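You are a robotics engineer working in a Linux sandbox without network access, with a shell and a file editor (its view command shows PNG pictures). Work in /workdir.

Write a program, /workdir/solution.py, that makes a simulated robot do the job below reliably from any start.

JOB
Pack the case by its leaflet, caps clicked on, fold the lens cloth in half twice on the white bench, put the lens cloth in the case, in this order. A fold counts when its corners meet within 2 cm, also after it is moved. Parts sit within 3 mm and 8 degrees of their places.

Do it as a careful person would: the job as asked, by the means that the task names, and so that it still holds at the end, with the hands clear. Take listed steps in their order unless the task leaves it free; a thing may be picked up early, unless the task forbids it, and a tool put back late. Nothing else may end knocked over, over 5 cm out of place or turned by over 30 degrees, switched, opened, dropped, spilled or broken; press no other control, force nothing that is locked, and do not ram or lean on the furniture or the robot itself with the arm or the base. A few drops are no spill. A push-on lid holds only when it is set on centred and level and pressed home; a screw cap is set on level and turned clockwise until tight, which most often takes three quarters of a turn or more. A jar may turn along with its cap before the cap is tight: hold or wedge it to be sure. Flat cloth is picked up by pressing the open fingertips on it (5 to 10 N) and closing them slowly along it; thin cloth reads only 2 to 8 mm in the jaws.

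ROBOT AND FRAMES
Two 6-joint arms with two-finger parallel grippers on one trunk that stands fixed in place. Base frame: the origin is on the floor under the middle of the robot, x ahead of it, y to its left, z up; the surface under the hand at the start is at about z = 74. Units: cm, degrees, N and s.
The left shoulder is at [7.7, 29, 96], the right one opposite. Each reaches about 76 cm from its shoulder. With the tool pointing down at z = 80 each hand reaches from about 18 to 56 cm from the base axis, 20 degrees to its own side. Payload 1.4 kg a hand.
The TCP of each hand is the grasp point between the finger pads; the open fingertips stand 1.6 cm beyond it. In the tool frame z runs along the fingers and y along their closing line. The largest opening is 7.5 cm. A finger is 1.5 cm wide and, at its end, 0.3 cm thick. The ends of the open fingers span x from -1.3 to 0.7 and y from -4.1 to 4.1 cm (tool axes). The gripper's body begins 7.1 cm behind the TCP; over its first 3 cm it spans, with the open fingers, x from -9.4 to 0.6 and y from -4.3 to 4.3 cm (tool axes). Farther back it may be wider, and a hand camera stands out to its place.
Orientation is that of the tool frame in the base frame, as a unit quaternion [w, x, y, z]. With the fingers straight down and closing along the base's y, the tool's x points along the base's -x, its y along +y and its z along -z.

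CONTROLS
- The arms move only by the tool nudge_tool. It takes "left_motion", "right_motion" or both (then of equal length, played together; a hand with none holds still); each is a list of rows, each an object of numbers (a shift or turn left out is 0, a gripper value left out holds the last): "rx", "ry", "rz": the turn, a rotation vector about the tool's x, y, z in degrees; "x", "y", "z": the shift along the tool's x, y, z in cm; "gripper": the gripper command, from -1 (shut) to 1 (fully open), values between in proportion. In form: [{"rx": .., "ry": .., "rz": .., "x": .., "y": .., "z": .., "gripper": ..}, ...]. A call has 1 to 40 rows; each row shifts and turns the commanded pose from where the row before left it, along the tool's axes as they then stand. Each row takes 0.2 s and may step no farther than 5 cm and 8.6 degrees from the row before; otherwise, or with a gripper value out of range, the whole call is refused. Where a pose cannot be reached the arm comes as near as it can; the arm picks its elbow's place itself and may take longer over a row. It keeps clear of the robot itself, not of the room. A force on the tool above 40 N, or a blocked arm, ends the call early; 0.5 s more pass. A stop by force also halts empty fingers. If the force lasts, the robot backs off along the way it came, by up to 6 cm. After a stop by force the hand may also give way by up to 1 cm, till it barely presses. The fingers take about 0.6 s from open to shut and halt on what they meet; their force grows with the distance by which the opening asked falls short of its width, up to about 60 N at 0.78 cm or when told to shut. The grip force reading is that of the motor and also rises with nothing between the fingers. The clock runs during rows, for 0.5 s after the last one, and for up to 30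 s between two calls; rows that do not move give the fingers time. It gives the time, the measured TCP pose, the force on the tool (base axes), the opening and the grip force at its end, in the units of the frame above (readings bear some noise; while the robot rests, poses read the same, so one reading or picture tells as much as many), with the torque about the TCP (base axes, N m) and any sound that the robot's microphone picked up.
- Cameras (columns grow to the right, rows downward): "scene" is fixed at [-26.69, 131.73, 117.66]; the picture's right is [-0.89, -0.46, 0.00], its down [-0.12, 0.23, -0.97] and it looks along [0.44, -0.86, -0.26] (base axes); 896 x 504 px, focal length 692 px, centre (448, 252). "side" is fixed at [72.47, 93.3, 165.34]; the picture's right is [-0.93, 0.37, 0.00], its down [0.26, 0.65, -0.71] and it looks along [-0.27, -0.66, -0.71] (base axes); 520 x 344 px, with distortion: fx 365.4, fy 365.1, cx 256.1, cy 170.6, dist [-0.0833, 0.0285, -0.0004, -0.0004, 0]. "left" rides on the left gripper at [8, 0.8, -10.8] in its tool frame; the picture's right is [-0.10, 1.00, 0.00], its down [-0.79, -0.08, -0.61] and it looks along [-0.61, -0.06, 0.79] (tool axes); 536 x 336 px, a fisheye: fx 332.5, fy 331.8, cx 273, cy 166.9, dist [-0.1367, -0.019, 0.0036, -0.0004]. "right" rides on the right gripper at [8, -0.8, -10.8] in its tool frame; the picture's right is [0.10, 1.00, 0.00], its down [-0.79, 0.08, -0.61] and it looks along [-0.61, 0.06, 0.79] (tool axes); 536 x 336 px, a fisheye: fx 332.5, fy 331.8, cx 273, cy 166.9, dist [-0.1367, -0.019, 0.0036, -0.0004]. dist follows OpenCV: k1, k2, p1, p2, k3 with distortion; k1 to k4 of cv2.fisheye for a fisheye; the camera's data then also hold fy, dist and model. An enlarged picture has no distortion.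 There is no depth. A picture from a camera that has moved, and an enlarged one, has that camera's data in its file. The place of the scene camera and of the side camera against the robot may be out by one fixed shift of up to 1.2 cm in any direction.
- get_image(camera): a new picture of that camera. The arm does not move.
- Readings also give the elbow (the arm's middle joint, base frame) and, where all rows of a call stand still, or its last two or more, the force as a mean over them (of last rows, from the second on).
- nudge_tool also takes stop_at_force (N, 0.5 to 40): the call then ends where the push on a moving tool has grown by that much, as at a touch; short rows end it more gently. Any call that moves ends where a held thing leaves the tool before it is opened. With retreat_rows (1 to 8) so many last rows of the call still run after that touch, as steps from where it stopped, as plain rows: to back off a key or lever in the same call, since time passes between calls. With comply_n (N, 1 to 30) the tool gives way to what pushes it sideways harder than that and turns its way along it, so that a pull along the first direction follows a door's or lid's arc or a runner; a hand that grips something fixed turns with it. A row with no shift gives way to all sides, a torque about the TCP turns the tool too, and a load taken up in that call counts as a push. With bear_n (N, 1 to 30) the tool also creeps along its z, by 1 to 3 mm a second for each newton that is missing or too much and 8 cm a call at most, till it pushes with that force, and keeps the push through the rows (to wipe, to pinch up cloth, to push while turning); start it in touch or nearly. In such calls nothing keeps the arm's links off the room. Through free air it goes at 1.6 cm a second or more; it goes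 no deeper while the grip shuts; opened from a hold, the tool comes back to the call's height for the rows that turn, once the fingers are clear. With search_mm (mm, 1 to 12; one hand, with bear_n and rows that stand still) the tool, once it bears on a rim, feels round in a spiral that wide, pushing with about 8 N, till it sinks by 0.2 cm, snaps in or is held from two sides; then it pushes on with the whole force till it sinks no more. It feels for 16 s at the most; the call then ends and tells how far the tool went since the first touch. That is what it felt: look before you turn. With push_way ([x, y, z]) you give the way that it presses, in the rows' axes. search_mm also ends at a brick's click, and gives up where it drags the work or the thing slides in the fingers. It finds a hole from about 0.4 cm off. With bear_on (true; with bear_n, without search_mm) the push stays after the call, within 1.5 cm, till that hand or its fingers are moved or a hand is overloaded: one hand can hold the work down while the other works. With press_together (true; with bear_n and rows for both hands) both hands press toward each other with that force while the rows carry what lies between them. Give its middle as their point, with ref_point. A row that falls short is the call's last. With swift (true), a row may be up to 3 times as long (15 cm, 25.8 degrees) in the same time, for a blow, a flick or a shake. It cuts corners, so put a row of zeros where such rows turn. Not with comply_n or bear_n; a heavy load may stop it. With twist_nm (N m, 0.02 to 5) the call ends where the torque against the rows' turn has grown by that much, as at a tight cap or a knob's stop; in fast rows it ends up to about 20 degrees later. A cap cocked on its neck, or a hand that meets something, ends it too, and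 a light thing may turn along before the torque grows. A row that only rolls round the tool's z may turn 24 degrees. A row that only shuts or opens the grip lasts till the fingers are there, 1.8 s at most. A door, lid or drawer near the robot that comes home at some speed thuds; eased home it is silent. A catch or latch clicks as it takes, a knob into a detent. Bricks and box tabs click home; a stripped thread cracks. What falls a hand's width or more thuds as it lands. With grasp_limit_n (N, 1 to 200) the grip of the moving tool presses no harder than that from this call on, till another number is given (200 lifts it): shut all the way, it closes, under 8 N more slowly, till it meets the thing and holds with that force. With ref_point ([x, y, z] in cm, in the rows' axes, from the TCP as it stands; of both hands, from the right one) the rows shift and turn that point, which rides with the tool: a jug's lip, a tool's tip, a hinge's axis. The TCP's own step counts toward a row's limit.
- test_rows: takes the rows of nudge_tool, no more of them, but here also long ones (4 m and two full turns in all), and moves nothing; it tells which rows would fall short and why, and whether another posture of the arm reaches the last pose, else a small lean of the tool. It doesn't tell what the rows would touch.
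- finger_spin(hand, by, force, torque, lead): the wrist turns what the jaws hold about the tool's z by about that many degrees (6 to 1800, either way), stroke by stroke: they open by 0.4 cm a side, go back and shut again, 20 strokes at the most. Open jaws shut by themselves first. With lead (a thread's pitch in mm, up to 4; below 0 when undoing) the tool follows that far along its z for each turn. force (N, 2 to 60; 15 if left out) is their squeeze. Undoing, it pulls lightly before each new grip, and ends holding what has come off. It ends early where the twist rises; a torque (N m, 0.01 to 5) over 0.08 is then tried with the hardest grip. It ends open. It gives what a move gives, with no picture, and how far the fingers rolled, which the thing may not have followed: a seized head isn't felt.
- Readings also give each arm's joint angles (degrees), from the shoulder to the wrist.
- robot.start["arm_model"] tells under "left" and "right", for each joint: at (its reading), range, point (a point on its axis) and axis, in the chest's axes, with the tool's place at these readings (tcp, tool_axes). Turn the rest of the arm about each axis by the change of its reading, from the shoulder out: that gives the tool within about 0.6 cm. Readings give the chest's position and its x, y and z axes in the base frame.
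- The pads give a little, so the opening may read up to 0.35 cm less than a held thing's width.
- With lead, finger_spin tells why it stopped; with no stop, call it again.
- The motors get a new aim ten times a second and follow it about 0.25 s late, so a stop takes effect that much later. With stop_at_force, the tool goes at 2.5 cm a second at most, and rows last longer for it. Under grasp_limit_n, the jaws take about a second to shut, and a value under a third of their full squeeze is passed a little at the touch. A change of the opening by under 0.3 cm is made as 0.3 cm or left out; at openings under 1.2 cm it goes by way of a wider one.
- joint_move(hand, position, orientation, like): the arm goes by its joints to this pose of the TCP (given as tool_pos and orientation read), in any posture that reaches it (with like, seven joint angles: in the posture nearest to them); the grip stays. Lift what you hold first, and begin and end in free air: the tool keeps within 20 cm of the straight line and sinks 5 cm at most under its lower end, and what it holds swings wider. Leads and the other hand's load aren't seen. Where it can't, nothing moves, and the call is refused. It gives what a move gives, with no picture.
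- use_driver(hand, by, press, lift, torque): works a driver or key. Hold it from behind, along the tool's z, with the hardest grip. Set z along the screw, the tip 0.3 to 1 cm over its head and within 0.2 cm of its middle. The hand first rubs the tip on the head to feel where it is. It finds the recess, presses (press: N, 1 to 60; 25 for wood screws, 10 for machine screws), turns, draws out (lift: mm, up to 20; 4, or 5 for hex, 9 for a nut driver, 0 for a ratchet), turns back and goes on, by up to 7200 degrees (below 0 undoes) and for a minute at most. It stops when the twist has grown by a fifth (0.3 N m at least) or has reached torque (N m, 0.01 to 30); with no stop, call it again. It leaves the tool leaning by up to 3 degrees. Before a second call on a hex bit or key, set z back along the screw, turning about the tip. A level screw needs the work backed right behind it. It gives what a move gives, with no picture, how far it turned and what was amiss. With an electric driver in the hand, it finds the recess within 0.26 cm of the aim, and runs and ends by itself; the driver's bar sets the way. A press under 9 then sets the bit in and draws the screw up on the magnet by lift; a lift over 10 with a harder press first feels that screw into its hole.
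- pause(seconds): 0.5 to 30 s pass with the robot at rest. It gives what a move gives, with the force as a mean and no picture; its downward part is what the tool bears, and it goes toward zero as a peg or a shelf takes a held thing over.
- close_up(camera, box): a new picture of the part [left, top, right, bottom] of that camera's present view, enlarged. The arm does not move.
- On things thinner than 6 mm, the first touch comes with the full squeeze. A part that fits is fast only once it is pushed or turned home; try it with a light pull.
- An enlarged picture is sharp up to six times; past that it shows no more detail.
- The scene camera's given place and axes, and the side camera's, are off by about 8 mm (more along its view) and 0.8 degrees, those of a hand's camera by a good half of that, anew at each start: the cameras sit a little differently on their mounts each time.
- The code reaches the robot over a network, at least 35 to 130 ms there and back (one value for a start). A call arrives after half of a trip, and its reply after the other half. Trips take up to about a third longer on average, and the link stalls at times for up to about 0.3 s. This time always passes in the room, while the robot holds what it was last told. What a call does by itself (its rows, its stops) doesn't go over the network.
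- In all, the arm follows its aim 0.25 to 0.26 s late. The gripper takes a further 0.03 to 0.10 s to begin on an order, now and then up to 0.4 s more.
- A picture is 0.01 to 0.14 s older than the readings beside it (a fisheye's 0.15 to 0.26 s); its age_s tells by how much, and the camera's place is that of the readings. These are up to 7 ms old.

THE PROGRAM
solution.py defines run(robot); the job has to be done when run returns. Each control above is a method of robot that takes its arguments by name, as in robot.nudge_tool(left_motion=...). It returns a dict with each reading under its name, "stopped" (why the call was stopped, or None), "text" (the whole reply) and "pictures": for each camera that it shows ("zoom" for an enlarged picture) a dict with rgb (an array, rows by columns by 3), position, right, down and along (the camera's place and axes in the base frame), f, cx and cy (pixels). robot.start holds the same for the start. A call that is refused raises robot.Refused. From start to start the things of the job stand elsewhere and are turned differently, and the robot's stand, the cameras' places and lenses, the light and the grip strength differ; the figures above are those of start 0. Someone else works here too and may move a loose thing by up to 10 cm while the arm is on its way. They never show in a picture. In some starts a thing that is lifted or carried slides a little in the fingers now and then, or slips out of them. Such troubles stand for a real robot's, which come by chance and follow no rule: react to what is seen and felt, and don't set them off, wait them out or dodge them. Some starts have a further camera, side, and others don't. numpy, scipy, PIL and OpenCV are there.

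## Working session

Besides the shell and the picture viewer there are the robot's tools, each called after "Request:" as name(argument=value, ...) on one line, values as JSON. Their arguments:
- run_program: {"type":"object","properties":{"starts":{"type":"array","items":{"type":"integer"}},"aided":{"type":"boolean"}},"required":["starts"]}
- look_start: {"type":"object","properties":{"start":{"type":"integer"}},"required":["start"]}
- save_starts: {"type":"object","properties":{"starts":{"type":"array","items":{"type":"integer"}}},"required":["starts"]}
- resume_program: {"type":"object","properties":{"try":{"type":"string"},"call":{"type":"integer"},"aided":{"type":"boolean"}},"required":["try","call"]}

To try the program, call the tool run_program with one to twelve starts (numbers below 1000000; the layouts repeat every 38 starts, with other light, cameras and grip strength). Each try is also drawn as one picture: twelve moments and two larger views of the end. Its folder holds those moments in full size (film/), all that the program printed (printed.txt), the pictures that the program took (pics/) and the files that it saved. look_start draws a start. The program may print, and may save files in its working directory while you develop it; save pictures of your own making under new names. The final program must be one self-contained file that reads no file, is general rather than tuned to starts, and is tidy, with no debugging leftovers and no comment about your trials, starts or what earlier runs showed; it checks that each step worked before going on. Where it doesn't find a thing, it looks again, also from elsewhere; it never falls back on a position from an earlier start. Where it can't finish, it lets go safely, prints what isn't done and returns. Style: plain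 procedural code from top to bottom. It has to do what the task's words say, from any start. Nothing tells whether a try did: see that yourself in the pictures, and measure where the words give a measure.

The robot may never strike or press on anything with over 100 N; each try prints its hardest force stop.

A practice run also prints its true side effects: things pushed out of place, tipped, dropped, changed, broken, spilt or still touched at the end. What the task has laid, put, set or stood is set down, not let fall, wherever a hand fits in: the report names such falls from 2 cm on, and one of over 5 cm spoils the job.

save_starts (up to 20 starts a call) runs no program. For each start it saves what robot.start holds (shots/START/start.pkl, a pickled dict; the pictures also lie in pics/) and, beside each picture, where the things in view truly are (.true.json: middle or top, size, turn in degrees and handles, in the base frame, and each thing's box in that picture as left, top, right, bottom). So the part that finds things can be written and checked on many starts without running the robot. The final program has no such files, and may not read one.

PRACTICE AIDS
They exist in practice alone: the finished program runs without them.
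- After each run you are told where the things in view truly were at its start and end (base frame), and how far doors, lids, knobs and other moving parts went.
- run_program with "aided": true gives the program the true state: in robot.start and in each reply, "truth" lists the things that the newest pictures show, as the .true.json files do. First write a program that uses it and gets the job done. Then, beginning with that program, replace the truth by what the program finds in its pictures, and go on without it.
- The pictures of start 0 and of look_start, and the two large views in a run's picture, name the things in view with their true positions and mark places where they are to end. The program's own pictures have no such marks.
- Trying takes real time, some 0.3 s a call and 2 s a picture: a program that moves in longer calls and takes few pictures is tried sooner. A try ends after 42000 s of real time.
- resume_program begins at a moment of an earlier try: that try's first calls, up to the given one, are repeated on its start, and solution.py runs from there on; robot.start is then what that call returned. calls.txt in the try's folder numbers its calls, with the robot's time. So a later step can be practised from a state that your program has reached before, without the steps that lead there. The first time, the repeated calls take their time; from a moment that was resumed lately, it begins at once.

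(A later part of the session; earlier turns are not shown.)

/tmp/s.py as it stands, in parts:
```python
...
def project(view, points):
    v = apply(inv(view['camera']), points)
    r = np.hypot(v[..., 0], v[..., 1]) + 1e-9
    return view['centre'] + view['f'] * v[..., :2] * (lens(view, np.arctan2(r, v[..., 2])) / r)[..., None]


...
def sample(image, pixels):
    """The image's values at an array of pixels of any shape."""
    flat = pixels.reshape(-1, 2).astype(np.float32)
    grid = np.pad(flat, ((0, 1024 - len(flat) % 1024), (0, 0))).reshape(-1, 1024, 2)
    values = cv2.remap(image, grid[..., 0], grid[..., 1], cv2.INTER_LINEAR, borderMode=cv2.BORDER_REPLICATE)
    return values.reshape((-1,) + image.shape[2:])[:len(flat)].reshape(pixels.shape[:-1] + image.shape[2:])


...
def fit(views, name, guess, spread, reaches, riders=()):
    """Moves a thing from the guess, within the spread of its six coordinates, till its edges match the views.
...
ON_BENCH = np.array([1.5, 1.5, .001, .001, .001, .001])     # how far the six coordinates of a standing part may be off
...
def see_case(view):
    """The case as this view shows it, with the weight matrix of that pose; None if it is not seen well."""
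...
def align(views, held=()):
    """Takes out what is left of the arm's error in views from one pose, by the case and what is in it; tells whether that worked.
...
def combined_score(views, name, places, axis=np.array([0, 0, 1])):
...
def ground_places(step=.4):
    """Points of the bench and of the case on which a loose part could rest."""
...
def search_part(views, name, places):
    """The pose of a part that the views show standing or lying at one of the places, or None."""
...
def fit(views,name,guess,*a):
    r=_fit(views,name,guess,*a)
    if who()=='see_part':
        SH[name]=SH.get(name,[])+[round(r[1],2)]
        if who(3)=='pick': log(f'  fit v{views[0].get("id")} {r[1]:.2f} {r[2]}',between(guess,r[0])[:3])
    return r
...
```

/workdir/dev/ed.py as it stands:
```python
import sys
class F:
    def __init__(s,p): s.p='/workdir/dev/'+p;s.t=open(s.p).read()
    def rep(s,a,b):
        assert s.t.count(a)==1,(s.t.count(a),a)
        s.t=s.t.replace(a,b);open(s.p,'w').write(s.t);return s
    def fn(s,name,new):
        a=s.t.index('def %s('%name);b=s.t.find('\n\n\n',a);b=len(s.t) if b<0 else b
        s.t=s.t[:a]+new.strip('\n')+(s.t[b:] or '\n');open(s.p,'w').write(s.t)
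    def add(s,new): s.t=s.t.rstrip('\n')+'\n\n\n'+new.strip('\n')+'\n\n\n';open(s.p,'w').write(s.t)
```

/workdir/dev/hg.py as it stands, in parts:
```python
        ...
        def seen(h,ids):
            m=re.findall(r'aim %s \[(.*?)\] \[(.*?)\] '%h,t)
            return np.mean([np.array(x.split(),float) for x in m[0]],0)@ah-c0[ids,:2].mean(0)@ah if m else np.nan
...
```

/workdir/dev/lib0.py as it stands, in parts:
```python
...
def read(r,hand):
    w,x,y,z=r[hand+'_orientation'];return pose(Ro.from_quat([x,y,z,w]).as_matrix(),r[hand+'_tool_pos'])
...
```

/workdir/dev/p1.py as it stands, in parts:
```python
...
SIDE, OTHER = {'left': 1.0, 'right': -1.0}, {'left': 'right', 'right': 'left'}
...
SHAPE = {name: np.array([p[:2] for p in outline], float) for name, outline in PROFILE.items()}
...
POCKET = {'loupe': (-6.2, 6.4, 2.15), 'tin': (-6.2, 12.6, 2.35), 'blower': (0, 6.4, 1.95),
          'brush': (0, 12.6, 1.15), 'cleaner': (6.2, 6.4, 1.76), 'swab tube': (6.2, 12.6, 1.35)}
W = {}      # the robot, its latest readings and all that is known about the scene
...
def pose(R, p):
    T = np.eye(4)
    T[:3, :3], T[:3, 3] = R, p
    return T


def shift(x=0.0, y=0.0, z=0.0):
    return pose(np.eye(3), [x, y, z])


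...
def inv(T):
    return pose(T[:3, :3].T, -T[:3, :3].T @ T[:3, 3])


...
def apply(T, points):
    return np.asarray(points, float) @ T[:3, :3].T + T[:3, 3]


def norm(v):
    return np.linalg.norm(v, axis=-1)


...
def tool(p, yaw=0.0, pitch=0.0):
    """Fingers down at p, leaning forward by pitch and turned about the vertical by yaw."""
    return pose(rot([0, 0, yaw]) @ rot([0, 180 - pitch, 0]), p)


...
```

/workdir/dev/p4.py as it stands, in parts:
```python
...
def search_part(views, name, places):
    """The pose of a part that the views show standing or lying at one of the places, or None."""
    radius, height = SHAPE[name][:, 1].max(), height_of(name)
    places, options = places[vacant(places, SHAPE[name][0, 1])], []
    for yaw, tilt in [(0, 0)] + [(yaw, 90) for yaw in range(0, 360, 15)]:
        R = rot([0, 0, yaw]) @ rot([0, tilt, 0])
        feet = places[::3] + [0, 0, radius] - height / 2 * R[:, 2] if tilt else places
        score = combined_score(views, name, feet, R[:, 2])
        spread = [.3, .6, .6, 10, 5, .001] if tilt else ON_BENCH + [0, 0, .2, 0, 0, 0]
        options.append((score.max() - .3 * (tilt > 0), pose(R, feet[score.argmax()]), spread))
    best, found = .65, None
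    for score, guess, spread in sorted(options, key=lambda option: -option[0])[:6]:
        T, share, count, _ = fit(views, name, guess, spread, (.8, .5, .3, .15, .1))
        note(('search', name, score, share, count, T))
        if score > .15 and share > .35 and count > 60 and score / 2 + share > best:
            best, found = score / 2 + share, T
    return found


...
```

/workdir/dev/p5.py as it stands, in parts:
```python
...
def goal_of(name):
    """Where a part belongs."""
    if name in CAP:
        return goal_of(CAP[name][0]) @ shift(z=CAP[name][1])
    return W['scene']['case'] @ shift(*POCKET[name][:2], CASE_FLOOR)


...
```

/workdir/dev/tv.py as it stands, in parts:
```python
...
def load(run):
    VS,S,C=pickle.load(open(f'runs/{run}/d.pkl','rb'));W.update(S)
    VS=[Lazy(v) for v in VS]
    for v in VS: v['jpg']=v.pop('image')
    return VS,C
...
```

```bash
cd /workdir/dev; cat p1.py; cat tv.py; cat b.sh; cat z2.py z9.py v.py
```

```text
"""Packs the lens care kit by its leaflet, folds the lens cloth twice and lays it in the case.

Lengths are in cm and angles in degrees. Poses are 4 x 4 matrices in the base frame.
"""
import contextlib
import functools

import cv2
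import numpy as np
from scipy.spatial import ConvexHull
from scipy.spatial.transform import Rotation

BENCH = 74.0
SIDE, OTHER = {'left': 1.0, 'right': -1.0}, {'left': 'right', 'right': 'left'}
LIMITS = np.array([[-148, 173], [-88, 118], [2, 175], [-88, 88], [2, 178], [-118, 118]], float)
UPPER_ARM, FOREARM, ELBOW_BEND = 26.4, np.hypot(24.5, 6.0), np.arctan2(24.5, 6.0)
FULL_OPEN = 7.5

# Colours are relative to the white of the bench.
COLOUR = {
    'blue': (.23, .39, .63), 'foam': (.3, .3, .33), 'black': (.27, .27, .28), 'glass': (.53, .53, .56),
    'silver': (1.08, 1.08, 1.09), 'pink': (1.11, .96, .95), 'tan': (.7, .53, .36), 'bristle': (.33, .3, .28),
    'red': (.8, .25, .23), 'mint': (.7, .88, .75), 'white': (1.15, 1.15, 1.14), 'teal': (.34, .72, .82),
    'green': (.32, .66, .41), 'yellow': (1.02, .84, .2), 'cloth': (1.05, .92, .48)}

# Outline of each round part from its foot up: (height, radius, colour of the band that ends here).
PROFILE = {
    'loupe': [(0, 2.1, ''), (1.42, 2.1, 'black'), (1.42, 1.78, 'black'), (3.59, 1.78, 'black'), (3.59, 1.28, 'black'),
              (3.2, 1.28, 'black'), (3.2, 0, 'glass')],
    'tin': [(0, 2.21, ''), (.09, 2.3, 'silver'), (2.37, 2.3, 'silver'), (2.37, 2.04, 'silver'), (3.03, 2.04, 'silver'),
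            (3.2, 1.81, 'silver'), (3.2, 0, 'pink')],
    'blower': [(0, 1.8, ''), (.1, 1.89, 'red'), (1.6, 1.89, 'red'), (2.6, 2.24, 'red'), (4.3, 2.24, 'red'),
               (6.2, .8, 'red'), (6.2, .57, 'red'), (9.2, .24, 'black'), (9.2, 0, 'black')],
    'brush': [(0, 1, ''), (.08, 1.07, 'tan'), (4.22, 1.07, 'tan'), (4.22, .94, 'tan'), (5.26, .94, 'silver'),
              (6.88, 1.16, 'bristle'), (7.58, .63, 'bristle'), (7.58, 0, 'bristle')],
    'cleaner': [(0, 1.64, ''), (.06, 1.7, 'teal'), (1.82, 1.7, 'teal'), (4.82, 1.7, 'white'), (5.84, 1.7, 'teal'),
                (6.04, 1.49, 'teal'), (6.04, 1.09, 'teal'), (7.04, 1.09, 'white'), (7.04, .6, 'white'),
                (8.15, .6, 'white'), (8.15, 0, 'white')],
    'swab tube': [(0, 1.28, ''), (5.92, 1.28, 'mint'), (5.92, 1.05, 'mint'), (6.67, 1.05, 'mint'), (6.86, .78, 'mint'),
                  (6.86, 0, 'white')],
    'tin cap': [(0, 2.31, ''), (.09, 2.4, 'yellow'), (1.05, 2.4, 'yellow'), (1.14, 2.31, 'yellow'), (1.14, 0, 'yellow')],
    'swab cap': [(0, 1.33, ''), (.06, 1.39, 'green'), (1.24, 1.39, 'green'), (1.34, 1.29, 'green'), (1.34, 0, 'green')],
    'cleaner cap': [(0, 1.35, ''), (.1, 1.45, 'white'), (2.46, 1.45, 'white'), (2.54, 1.37, 'white'), (2.54, 0, 'white')]}
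SHAPE = {name: np.array([p[:2] for p in outline], float) for name, outline in PROFILE.items()}

# The case, in its own frame: the origin is under its middle and the pockets lie toward +y.
CASE_HALF, CASE_RIM, DIVIDER, FOAM_TOP, CASE_FLOOR = np.array([9.7, 16.1]), 2.22, 2.42, 1.76, .42
FOAM_MIDDLE, FOAM_HALF = np.array([0, 9.49]), np.array([9.34, 6.24])
BAY_MIDDLE = np.array([0, -6.4])
POCKET = {'loupe': (-6.2, 6.4, 2.15), 'tin': (-6.2, 12.6, 2.35), 'blower': (0, 6.4, 1.95),
          'brush': (0, 12.6, 1.15), 'cleaner': (6.2, 6.4, 1.76), 'swab tube': (6.2, 12.6, 1.35)}

W = {}      # the robot, its latest readings and all that is known about the scene


class Trouble(Exception):
    """A step could not be done."""


# ---------------------------------------------------------------- geometry and arm model

def rot(v):
    return cv2.Rodrigues(np.radians(np.asarray(v, float)))[0]


def pose(R, p):
    T = np.eye(4)
    T[:3, :3], T[:3, 3] = R, p
    return T


def shift(x=0.0, y=0.0, z=0.0):
    return pose(np.eye(3), [x, y, z])


def twist(v):
    """The pose of a six-vector: shift, then rotation vector."""
    return pose(rot(v[3:]), v[:3])


def inv(T):
    return pose(T[:3, :3].T, -T[:3, :3].T @ T[:3, 3])


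def between(A, B):
    """The six-vector that leads from pose A to pose B, in A's axes."""
    D = inv(A) @ B
    return np.r_[D[:3, 3], Rotation.from_matrix(D[:3, :3]).as_rotvec(degrees=True)]


def apply(T, points):
    return np.asarray(points, float) @ T[:3, :3].T + T[:3, 3]


def norm(v):
    return np.linalg.norm(v, axis=-1)


def unit(v):
    return v / (norm(v)[..., None] + 1e-12)


def direction(angle):
    return np.stack([np.cos(np.radians(angle)), np.sin(np.radians(angle))], -1)


def bearing(v):
    return np.degrees(np.arctan2(v[1], v[0]))


def tool(p, yaw=0.0, pitch=0.0):
    """Fingers down at p, leaning forward by pitch and turned about the vertical by yaw."""
    return pose(rot([0, 0, yaw]) @ rot([0, 180 - pitch, 0]), p)


def chain(hand, q):
    """The tool's pose, and a point and the direction of each joint axis, at joint angles q."""
    s = SIDE[hand]
    points = np.array([[6, 30 * s, 92], [8, 30 * s, 96], [8, 30 * s, 122.4], [32.5, 30 * s, 128.4],
                       [39.9, 30 * s, 128.4], [43.4, 30 * s, 128.4]])
    axes = np.array([[0, 0, -s], [0, 1, 0], [0, 1, 0], [0, 1, 0], [0, 0, s], [-s, 0, 0]])
    T, moved_points, moved_axes = np.eye(4), [], []
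    for p, a, angle in zip(points, axes, q - np.array([0, 0, 90, 0, 90, 0])):
        moved_points.append(apply(T, p))
        moved_axes.append(T[:3, :3] @ a)
        R = rot(a * angle)
        T = T @ pose(R, p - R @ p)
    return T @ tool([56.53, 30 * s, 124.0], 0, 90), np.array(moved_points), np.array(moved_axes)


def forward(hand, q):
    return chain(hand, q)[0]


def joints_for(hand, T):
    """Joint angles for one pose or an array of poses; the elbow is past straight where the arm is too short."""
    s = SIDE[hand]
    x, z, p = T[..., :3, 0], T[..., :3, 2], T[..., :3, 3]
    wrist = p - 16.63 * z - 4.4 * x - [6, 30 * s, 96]
    azimuth = np.arctan2(wrist[..., 1], wrist[..., 0])
    c, n = np.cos(azimuth), np.sin(azimuth)
    z_out, z_side = z[..., 0] * c + z[..., 1] * n, z[..., 1] * c - z[..., 0] * n
    x_out, x_side = x[..., 0] * c + x[..., 1] * n, x[..., 1] * c - x[..., 0] * n
    dip = np.arctan2(-z[..., 2], z_out)
    dip = np.where(dip < -np.pi / 2, dip + 2 * np.pi, dip)
    swing = np.arcsin(np.clip(z_side, -1, 1))
    r = np.hypot(wrist[..., 0], wrist[..., 1]) - 2 - 7.4 * np.cos(dip)
    h = wrist[..., 2] + 7.4 * np.sin(dip)
    k = (r * r + h * h - UPPER_ARM ** 2 - FOREARM ** 2) / (2 * UPPER_ARM * FOREARM)
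    bend = np.arccos(np.clip(k, -1, 1))
    shoulder = np.arctan2(r, h) - np.arctan2(FOREARM * np.sin(bend), UPPER_ARM + FOREARM * np.cos(bend))
    elbow = bend - ELBOW_BEND
    roll = np.arctan2(np.cos(swing) * x_side - np.sin(swing) * (x_out * np.cos(dip) - x[..., 2] * np.sin(dip)),
                      -x_out * np.sin(dip) - x[..., 2] * np.cos(dip))
    return np.degrees(np.stack([-s * azimuth, shoulder, elbow + np.pi / 2 - 3 * np.maximum(k - 1, 0),
                                dip - shoulder - elbow, np.pi / 2 + s * swing, -s * roll], -1))


def joint_room(hand, T):
    """How many degrees the nearest joint stays from its limit or the elbow from straight."""
    q = np.array([joints_for(hand, T), joints_for(hand, shift(*-W['drift'][hand]) @ T) - W['offset'][hand]])
    return np.minimum(np.minimum(q - LIMITS[:, 0], LIMITS[:, 1] - q).min(-1), (q[..., 2] - 22) / 2).min(0)


def jacobian(hand, q, T):
    """Shift and turn of the frame T, in its own axes, for one degree of each joint."""
    _, points, axes = chain(hand, q)
    return np.vstack([(np.radians(np.cross(axes, T[:3, 3] - points)) @ T[:3, :3]).T, (axes @ T[:3, :3]).T])


def read_pose(hand):
    return forward(hand, read_joints(hand))


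def read_joints(hand):
    """The joints' readings, refined by the finer reading of the tool's place."""
    q = np.delete(W['reply'][hand + '_joint angles'], 2)
    here = forward(hand, q)[:3, 3]
    J = jacobian(hand, q, shift(*here))[:3]
    return q + J.T @ np.linalg.solve(J @ J.T + .03 * np.eye(3), W['reply'][hand + '_tool_pos'] - here)


def steering(hand, q):
    """Degrees of each joint for one cm of the tool along each base axis."""
    return np.linalg.inv(jacobian(hand, q, shift(*forward(hand, q)[:3, 3])))[:, :3]


def joint_error(hand, steer):
    """By how much the joints differ from their readings: fixed offsets, and a bounded drift of the tool."""
    drift = steer @ W['drift'][hand]
    return W['offset'][hand] + drift / max(1, abs(drift).max() / 10)


def tool_now(hand):
    """Where the tool really is, by the calibration."""
    q = read_joints(hand)
    return forward(hand, q + joint_error(hand, steering(hand, q)))


def height_of(name):
    return SHAPE[name][:, 0].max()


def opening(hand):
    return W['reply'][hand + '_width']


"""rectified views: python3 dev/tv.py run cx,cy half n0:n1 [z]"""
import sys,os,pickle;os.chdir('/workdir')
exec(''.join(open(f'dev/p{i}.py').read() for i in range(1,9)))
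note=lambda *a:None
np.set_printoptions(precision=2,suppress=True,linewidth=200)
class Lazy(dict):
    def __missing__(s,k):
        if k!='image': raise KeyError(k)
        s[k]=cv2.imdecode(s['jpg'],1).astype(np.float32)/np.float32(s['white']);return s[k]
def load(run):
    VS,S,C=pickle.load(open(f'runs/{run}/d.pkl','rb'));W.update(S)
    VS=[Lazy(v) for v in VS]
    for v in VS: v['jpg']=v.pop('image')
    return VS,C
def rect_view(v,c,half,z=74.2,s=10):
    xs=c[0]+np.arange(half[0],-half[0],-1/s);ys=c[1]+np.arange(half[1],-half[1],-1/s);P=grid_points(xs,ys,z);px=project(v,P)
    im=(sample(v['image'],px)*in_picture(v,px)[:,None]).reshape(len(xs),len(ys),3);im=np.ascontiguousarray((im[...,::-1]*200).clip(0,255).astype(np.uint8))
    def at(p): return (int((c[1]+half[1]-p[1])*s),int((c[0]+half[0]-p[0])*s))
    for k in range(-40,80,5):
        cv2.line(im,at((k,c[1]+half[1])),at((k,c[1]+half[1]-.6)),(0,0,255));cv2.line(im,at((c[0]+half[0],k)),at((c[0]+half[0]-.6,k)),(0,0,255))
    cv2.drawMarker(im,at((v['tool']@TIP)[:2,3]),(255,0,0),0,10);cv2.putText(im,f"{v['hand']} {v['n']}",(4,22),0,.45,(0,0,255))
    return im
if __name__=='__main__':
    ims=[]
    for a in sys.argv[1:]:
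        run,c,ns=a.split(':');VS,C=load(run);c=np.array(eval(c));n0,n1=eval(ns)
        for v in VS:
            if n0<=v['n']<=n1 and v['dist'] is not None: ims.append(rect_view(v,c,(18,12)));print(v['n'],v['hand'],v['camera'][:3,3],(v['tool']@TIP)[:3,3])
    cv2.imwrite('v/a.png',np.hstack(ims))
#!/bin/bash
cd /workdir/dev; ./mk.sh p1.py p2.py p3.py p4.py p5.py p6.py p7.py p8.py p9.py dbg.py cx.py rx.py y0.py y4.py z1.py "$@"

_run=run
VAR={}
def run(robot):
    globals().update(VAR.get(START,{}))
    if START in VAR: print(VAR[START])
    try: _run(robot)
    except Exception: log(traceback.format_exc());print('CRASH',traceback.format_exc()[-200:])
    log('END',len(CALLS),W['reply']['time_s'],round(time.time()-T0))
    if 'truth' in robot.start and not MOCK: verdict();st('end')
    dump()

FR['pics']=()
_note2=note
def note(tag):
    _note2(tag)
    if tag in ZOOM and not MOCK:
        v=look('left');z=close_look(v,fingertips('left')*[1,1,0]+[0,0,75 if tag in('free2','rel2') else fingertips('left')[2]+.5],5);save(tag,cv2.resize((z['image']*z['white']).clip(0,255).astype(np.uint8)[...,::-1],(240,240),interpolation=cv2.INTER_AREA))
ZOOM=('lifted2','laid2','free2','rel2')
def starts(k,n=12): return [2204+38*(k+i//3)+(11,4,30)[i%3] for i in range(n)]
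S=[4370+k for k in (4,7,9,11,16,22,26,28,30,31,33,37)]
VAR={}
```

```bash
cd /workdir/dev; cat > fa.py <<'EOF'
"""views from a tidy run's pics"""
import sys,json,glob
exec(open('/workdir/dev/tv.py').read().split("if __name__")[0])
def given(hand):
    s=SIDE[hand]
    R=Rotation.from_matrix(np.array([[-.1*s,1,0],[-.79,-.08*s,-.61],[-.61,-.06*s,.79]]).T).as_matrix()
    return pose(R,[8,.8*s,-10.8])
def pics(run):
    wh={'left':[],'right':[]};out={}
    for f in sorted(glob.glob(f'/workdir/runs/{run}/pics/*t.png'),key=lambda f:int(f.split('/')[-1].split('_')[0])):
        n,hand=f.split('/')[-1][:-4].split('_');n=int(n)
        if n==0: continue
        p=json.load(open(f[:-4]+'.json'));rgb=cv2.imread(f)[...,::-1].astype(np.float32)
        top=rgb.max(2);pale=(rgb.min(2)>.6*top)&(top>40)
        if pale.any(): wh[hand].append(np.median(rgb[pale&(top>=np.percentile(top[pale],60))],0))
        white=np.median(wh[hand],0)
        cam=pose(Rotation.from_matrix(np.array([p['right'],p['down'],p['along']]).T).as_matrix(),p['position'])
        out[n]={'hand':hand,'image':rgb/np.float32(white),'white':white,'own':wh[hand][-1],'opening':7.5,'other hand':(tool([20,60*SIDE[OTHER[hand]],120]),7.5),'camera':cam,'tool':cam@inv(given(hand)),'f':np.array([p['f'],p['fy']]),'centre':np.array([p['cx'],p['cy']]),'dist':p['dist'],'n':n}
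    return out
if __name__=='__main__':
    V=pics('126_start4491')
    W.update({'scene':{'case':shift(58,-29.5,74)},'clicked':set()})
    for name in POCKET: W['scene'][name]=goal_of(name)
    for n in (378,381,383,385,394,403,405):
        v=V[n];seen=see_case(v)
        if seen:
            ch=W['scene']['case']@inv(seen[0]);v['camera']=ch@v['camera'];v['tool']=ch@v['tool']
        ok=align([v])
        places=ground_places();places=places[norm(places-[42.9,-28.5,74])<4]
        sc=combined_score([v],'tin cap',places);p=places[sc.argmax()]
        T,share,count,_=fit([v],'tin cap',shift(*p),ON_BENCH+[0,0,.2,0,0,0],(.8,.5,.3,.15,.1))
        print(n,bool(seen),ok,v['white'],v['own'],sc.max().round(2),p,T[:3,3],round(share,2),count,sample(v['image'],project(v,apply(T,[[0,0,1.14]]))))
    for ns in ((378,381),(378,381,383),(381,383,385),(403,405)):
        vs=[V[n] for n in ns]
        note=lambda t:print('  ',t[2].round(2),round(t[3],2),t[4],t[5][:3,3]) if t[0]=='search' else 0
        places=ground_places();places=places[norm(places-[42.9,-28.5,74])<15]
        r=search_part(vs,'tin cap',places);print(ns,None if r is None else r[:3,3])
EOF
python3 fa.py
```

```text
378 False True [158. 156. 143.] [157. 155. 143.] 0.83 [ 43.2 -28.5  74. ] [ 43.2 -28.5  74. ] 0.0 0 [[1.04 0.84 0.21]]
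381 True True [158. 156. 143.] [152. 150. 137.] 0.83 [ 43.2 -28.5  74. ] [ 43.2 -28.5  74. ] 0.0 0 [[1.07 0.88 0.2 ]]
383 True True [157.5 156.  143. ] [153. 152. 139.] 0.34 [ 42.  -27.7  74. ] [ 42.78 -28.76  73.99] 1.0 31 [[0.35 0.36 0.37]]
385 True True [158. 156. 143.] [165. 163. 149.] 0.79 [ 42.8 -28.5  74. ] [ 42.83 -28.62  74.  ] 1.0 17 [[1.08 0.89 0.2 ]]
394 True True [158. 156. 143.] [159. 158. 144.] 0.79 [ 42.8 -28.5  74. ] [ 42.8 -28.5  74. ] 0.0 0 [[1.06 0.87 0.17]]
403 True True [158. 156. 143.] [143. 142. 130.] 0.83 [ 43.2 -28.5  74. ] [ 43.2 -28.5  74. ] 0.0 0 [[0.96 0.78 0.19]]
405 True True [157.5 156.  143. ] [156. 155. 141.] 0.84 [ 43.2 -28.5  74. ] [ 43.2 -28.5  74. ] 0.0 0 [[1.11 0.9  0.21]]
   0.87 0.0 0 [ 43.2 -28.5  74. ]
   0.42 0.24 201 [ 42.48 -27.85  76.46]
   0.41 0.17 315 [ 42.64 -27.41  76.04]
   0.4 0.18 207 [ 42.58 -28.95  76.19]
   0.4 0.2 198 [ 42.56 -27.78  76.26]
   0.38 0.19 220 [ 42.56 -28.91  75.81]
(378, 381) None
   0.87 1.0 31 [ 42.78 -28.76  73.98]
   0.42 0.24 200 [ 42.46 -27.87  76.31]
   0.41 0.18 347 [ 42.65 -27.52  76.04]
   0.4 0.21 181 [ 42.44 -28.68  76.11]
   0.4 0.21 194 [ 42.47 -27.64  76.41]
   0.38 0.19 334 [ 42.47 -29.    76.11]
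(378, 381, 383) None
   0.85 1.0 48 [ 42.8  -28.74  73.93]
   0.56 0.23 253 [ 42.01 -28.14  75.79]
   0.53 0.27 213 [ 42.13 -27.93  76.09]
   0.5 0.18 240 [ 42.27 -27.98  76.32]
   0.46 0.14 286 [ 41.37 -28.2   76.11]
   0.45 0.24 181 [ 42.59 -27.65  75.75]
(381, 383, 385) None
   0.87 0.0 0 [ 43.2 -28.5  74. ]
   0.38 0.12 246 [ 43.02 -28.57  76.35]
   0.37 0.2 199 [ 42.55 -27.79  76.3 ]
   0.37 0.17 199 [ 42.17 -27.75  76.35]
   0.36 0.13 170 [ 42.26 -27.58  76.46]
   0.35 0.17 289 [ 42.96 -29.56  76.33]
(403, 405) None
```

```bash
cd /workdir/dev; python3 - <<'EOF'
from ed import F
f=F('p4.py')
f.rep("""        if score > .15 and share > .35 and count > 60 and score / 2 + share > best:
""","""        share = share if count > 60 else score - .15       # from straight above, a part's rims merge and give few edges
        if score > .15 and share > .35 and score / 2 + share > best:
""")
EOF
grep -n "rims merge" p4.py; cat > fb.py <<'EOF'
exec(open('/workdir/dev/fa.py').read().split("if __name__")[0]+open('/workdir/dev/fa.py').read().split("if __name__")[1][:0]) if False else None
src=open('/workdir/dev/fa.py').read();exec(src[:src.rindex("if __name__")])
V=pics('126_start4491')
W.update({'scene':{'case':shift(58,-29.5,74)},'clicked':set()})
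for name in POCKET: W['scene'][name]=goal_of(name)
N=(378,381,383,385,387,391,394,396,400)
for n in N:
    v=V[n];seen=see_case(v)
    if seen:
        ch=W['scene']['case']@inv(seen[0]);v['camera']=ch@v['camera'];v['tool']=ch@v['tool']
    align([v])
for name in SHAPE:
  for i in (2,3,5,7,9):
    ns=N[max(0,i-3):i]
    vs=[V[n] for n in ns];L=[]
    note=lambda t:L.append('%.2f/%.2f/%d'%t[2:5]) if t[0]=='search' else 0
    r=search_part(vs,name,ground_places());print(name,ns,None if r is None else r[:3,3],L[:3],flush=True)
EOF
timeout 560 python3 fb.py
```

```text
232:        share = share if count > 60 else score - .15       # from straight above, a part's rims merge and give few edges
loupe (378, 381) None ['0.49/0.22/178', '0.36/0.30/280', '0.31/0.32/286']
loupe (378, 381, 383) None ['0.47/0.21/300', '0.37/0.32/365', '0.36/0.27/236']
loupe (383, 385, 387) None ['0.46/0.21/238', '0.45/0.26/392', '0.40/0.36/97']
loupe (387, 391, 394) [ 54.84 -18.27  78.03] ['0.55/0.23/178', '0.50/0.24/132', '0.49/0.41/114']
loupe (394, 396, 400) None ['0.55/0.31/177', '0.50/0.33/196', '0.49/0.33/111']
tin (378, 381) [ 32.53 -11.82  74.  ] ['0.56/0.53/80', '0.47/0.67/6', '0.44/1.00/5']
tin (378, 381, 383) [ 33.37 -11.68  74.02] ['0.56/0.43/120', '0.47/0.67/6', '0.44/1.00/5']
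tin (383, 385, 387) None ['0.39/0.55/47', '0.33/1.00/1', '0.32/0.42/62']
tin (387, 391, 394) [ 70.43 -19.25  74.  ] ['0.43/0.48/113', '0.40/0.00/0', '0.38/0.00/0']
tin (394, 396, 400) [70.5  -6.7  76.18] ['0.56/0.25/113', '0.47/0.31/49', '0.45/0.00/0']
blower (378, 381) None ['0.15/0.10/454', '0.05/0.16/319', '0.04/0.53/326']
blower (378, 381, 383) None ['0.15/0.10/478', '0.05/0.16/319', '0.04/0.53/326']
blower (383, 385, 387) None ['0.20/0.16/209', '0.18/0.31/255', '0.07/0.12/158']
blower (387, 391, 394) None ['0.15/0.07/145', '-0.16/0.13/106', '-0.16/0.26/94']
blower (394, 396, 400) None ['0.15/0.05/202', '-0.16/0.15/177', '-0.16/0.11/179']
brush (378, 381) None ['0.39/0.21/222', '0.17/0.38/130', '0.15/0.37/68']
brush (378, 381, 383) None ['0.39/0.21/222', '0.17/0.32/124', '0.15/0.37/125']
brush (383, 385, 387) None ['0.42/0.28/166', '0.28/0.27/108', '0.15/0.19/149']
brush (387, 391, 394) None ['0.46/0.15/133', '0.22/0.24/124', '0.15/0.30/86']
brush (394, 396, 400) None ['0.43/0.12/202', '0.29/0.28/305', '0.22/0.43/268']
cleaner (378, 381) None ['0.46/0.19/579', '0.18/0.17/322', '0.18/0.17/349']
cleaner (378, 381, 383) None ['0.46/0.19/579', '0.19/0.38/110', '0.18/0.43/99']
cleaner (383, 385, 387) None ['0.37/0.18/374', '0.19/0.26/176', '0.18/0.18/186']
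cleaner (387, 391, 394) None ['0.39/0.18/216', '0.18/0.14/97', '0.17/0.07/162']
cleaner (394, 396, 400) None ['0.45/0.20/353', '0.20/0.25/116', '0.19/0.20/167']
swab tube (378, 381) [ 33.08 -12.65  74.  ] ['0.61/0.56/57', '0.25/0.19/196', '0.25/0.54/114']
swab tube (378, 381, 383) [ 33.08 -12.65  74.  ] ['0.61/0.56/57', '0.25/0.19/196', '0.25/0.54/114']
swab tube (383, 385, 387) [ 61.32 -16.42  75.77] ['0.57/0.29/42', '0.13/0.84/240', '0.12/0.61/243']
swab tube (387, 391, 394) [ 37.01 -22.25  74.06] ['0.60/0.48/111', '0.36/0.57/61', '0.33/0.41/123']
swab tube (394, 396, 400) [ 68.77 -14.98  75.05] ['0.56/0.34/128', '0.28/0.48/138', '0.25/0.60/100']
tin cap (378, 381) [ 43.2 -28.5  74. ] ['0.87/0.00/0', '0.52/0.15/270', '0.52/0.18/248']
tin cap (378, 381, 383) [ 42.78 -28.76  73.98] ['0.87/1.00/31', '0.52/0.15/290', '0.52/0.18/248']
tin cap (383, 385, 387) [ 42.8  -28.74  73.93] ['0.79/1.00/48', '0.59/0.19/165', '0.57/0.16/176']
tin cap (387, 391, 394) [ 42.8 -28.5  74. ] ['0.79/0.00/0', '0.55/0.21/117', '0.48/0.22/124']
tin cap (394, 396, 400) [ 43.29 -28.5   74.01] ['0.79/1.00/28', '0.55/0.21/117', '0.48/0.22/124']
swab cap (378, 381) [ 36.36 -22.43  73.77] ['0.81/0.89/126', '0.59/0.28/194', '0.59/0.46/147']
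swab cap (378, 381, 383) [ 36.3  -22.4   73.48] ['0.82/0.87/204', '0.40/0.41/270', '0.39/0.43/265']
swab cap (383, 385, 387) [ 36.34 -22.33  73.31] ['0.80/0.85/133', '0.54/0.37/128', '0.54/0.32/130']
swab cap (387, 391, 394) [ 36.27 -22.33  74.02] ['0.82/1.00/63', '0.56/0.35/97', '0.56/0.47/86']
swab cap (394, 396, 400) [ 37.04 -22.47  73.62] ['0.69/0.54/197', '0.35/0.30/140', '0.34/0.28/177']
cleaner cap (378, 381) [ 32.75 -11.82  73.98] ['0.82/0.90/40', '0.49/0.82/22', '0.48/0.76/37']
cleaner cap (378, 381, 383) [ 32.7  -11.7   73.78] ['0.82/0.72/60', '0.49/0.72/54', '0.48/0.81/21']
cleaner cap (383, 385, 387) [ 32.54 -11.44  74.04] ['0.74/0.55/66', '0.50/0.74/23', '0.50/0.88/16']
cleaner cap (387, 391, 394) None ['0.51/0.49/49', '0.44/0.59/41', '0.44/0.61/44']
cleaner cap (394, 396, 400) [ 33.04 -11.16  73.88] ['0.77/0.51/126', '0.52/0.67/9', '0.51/1.00/6']
```

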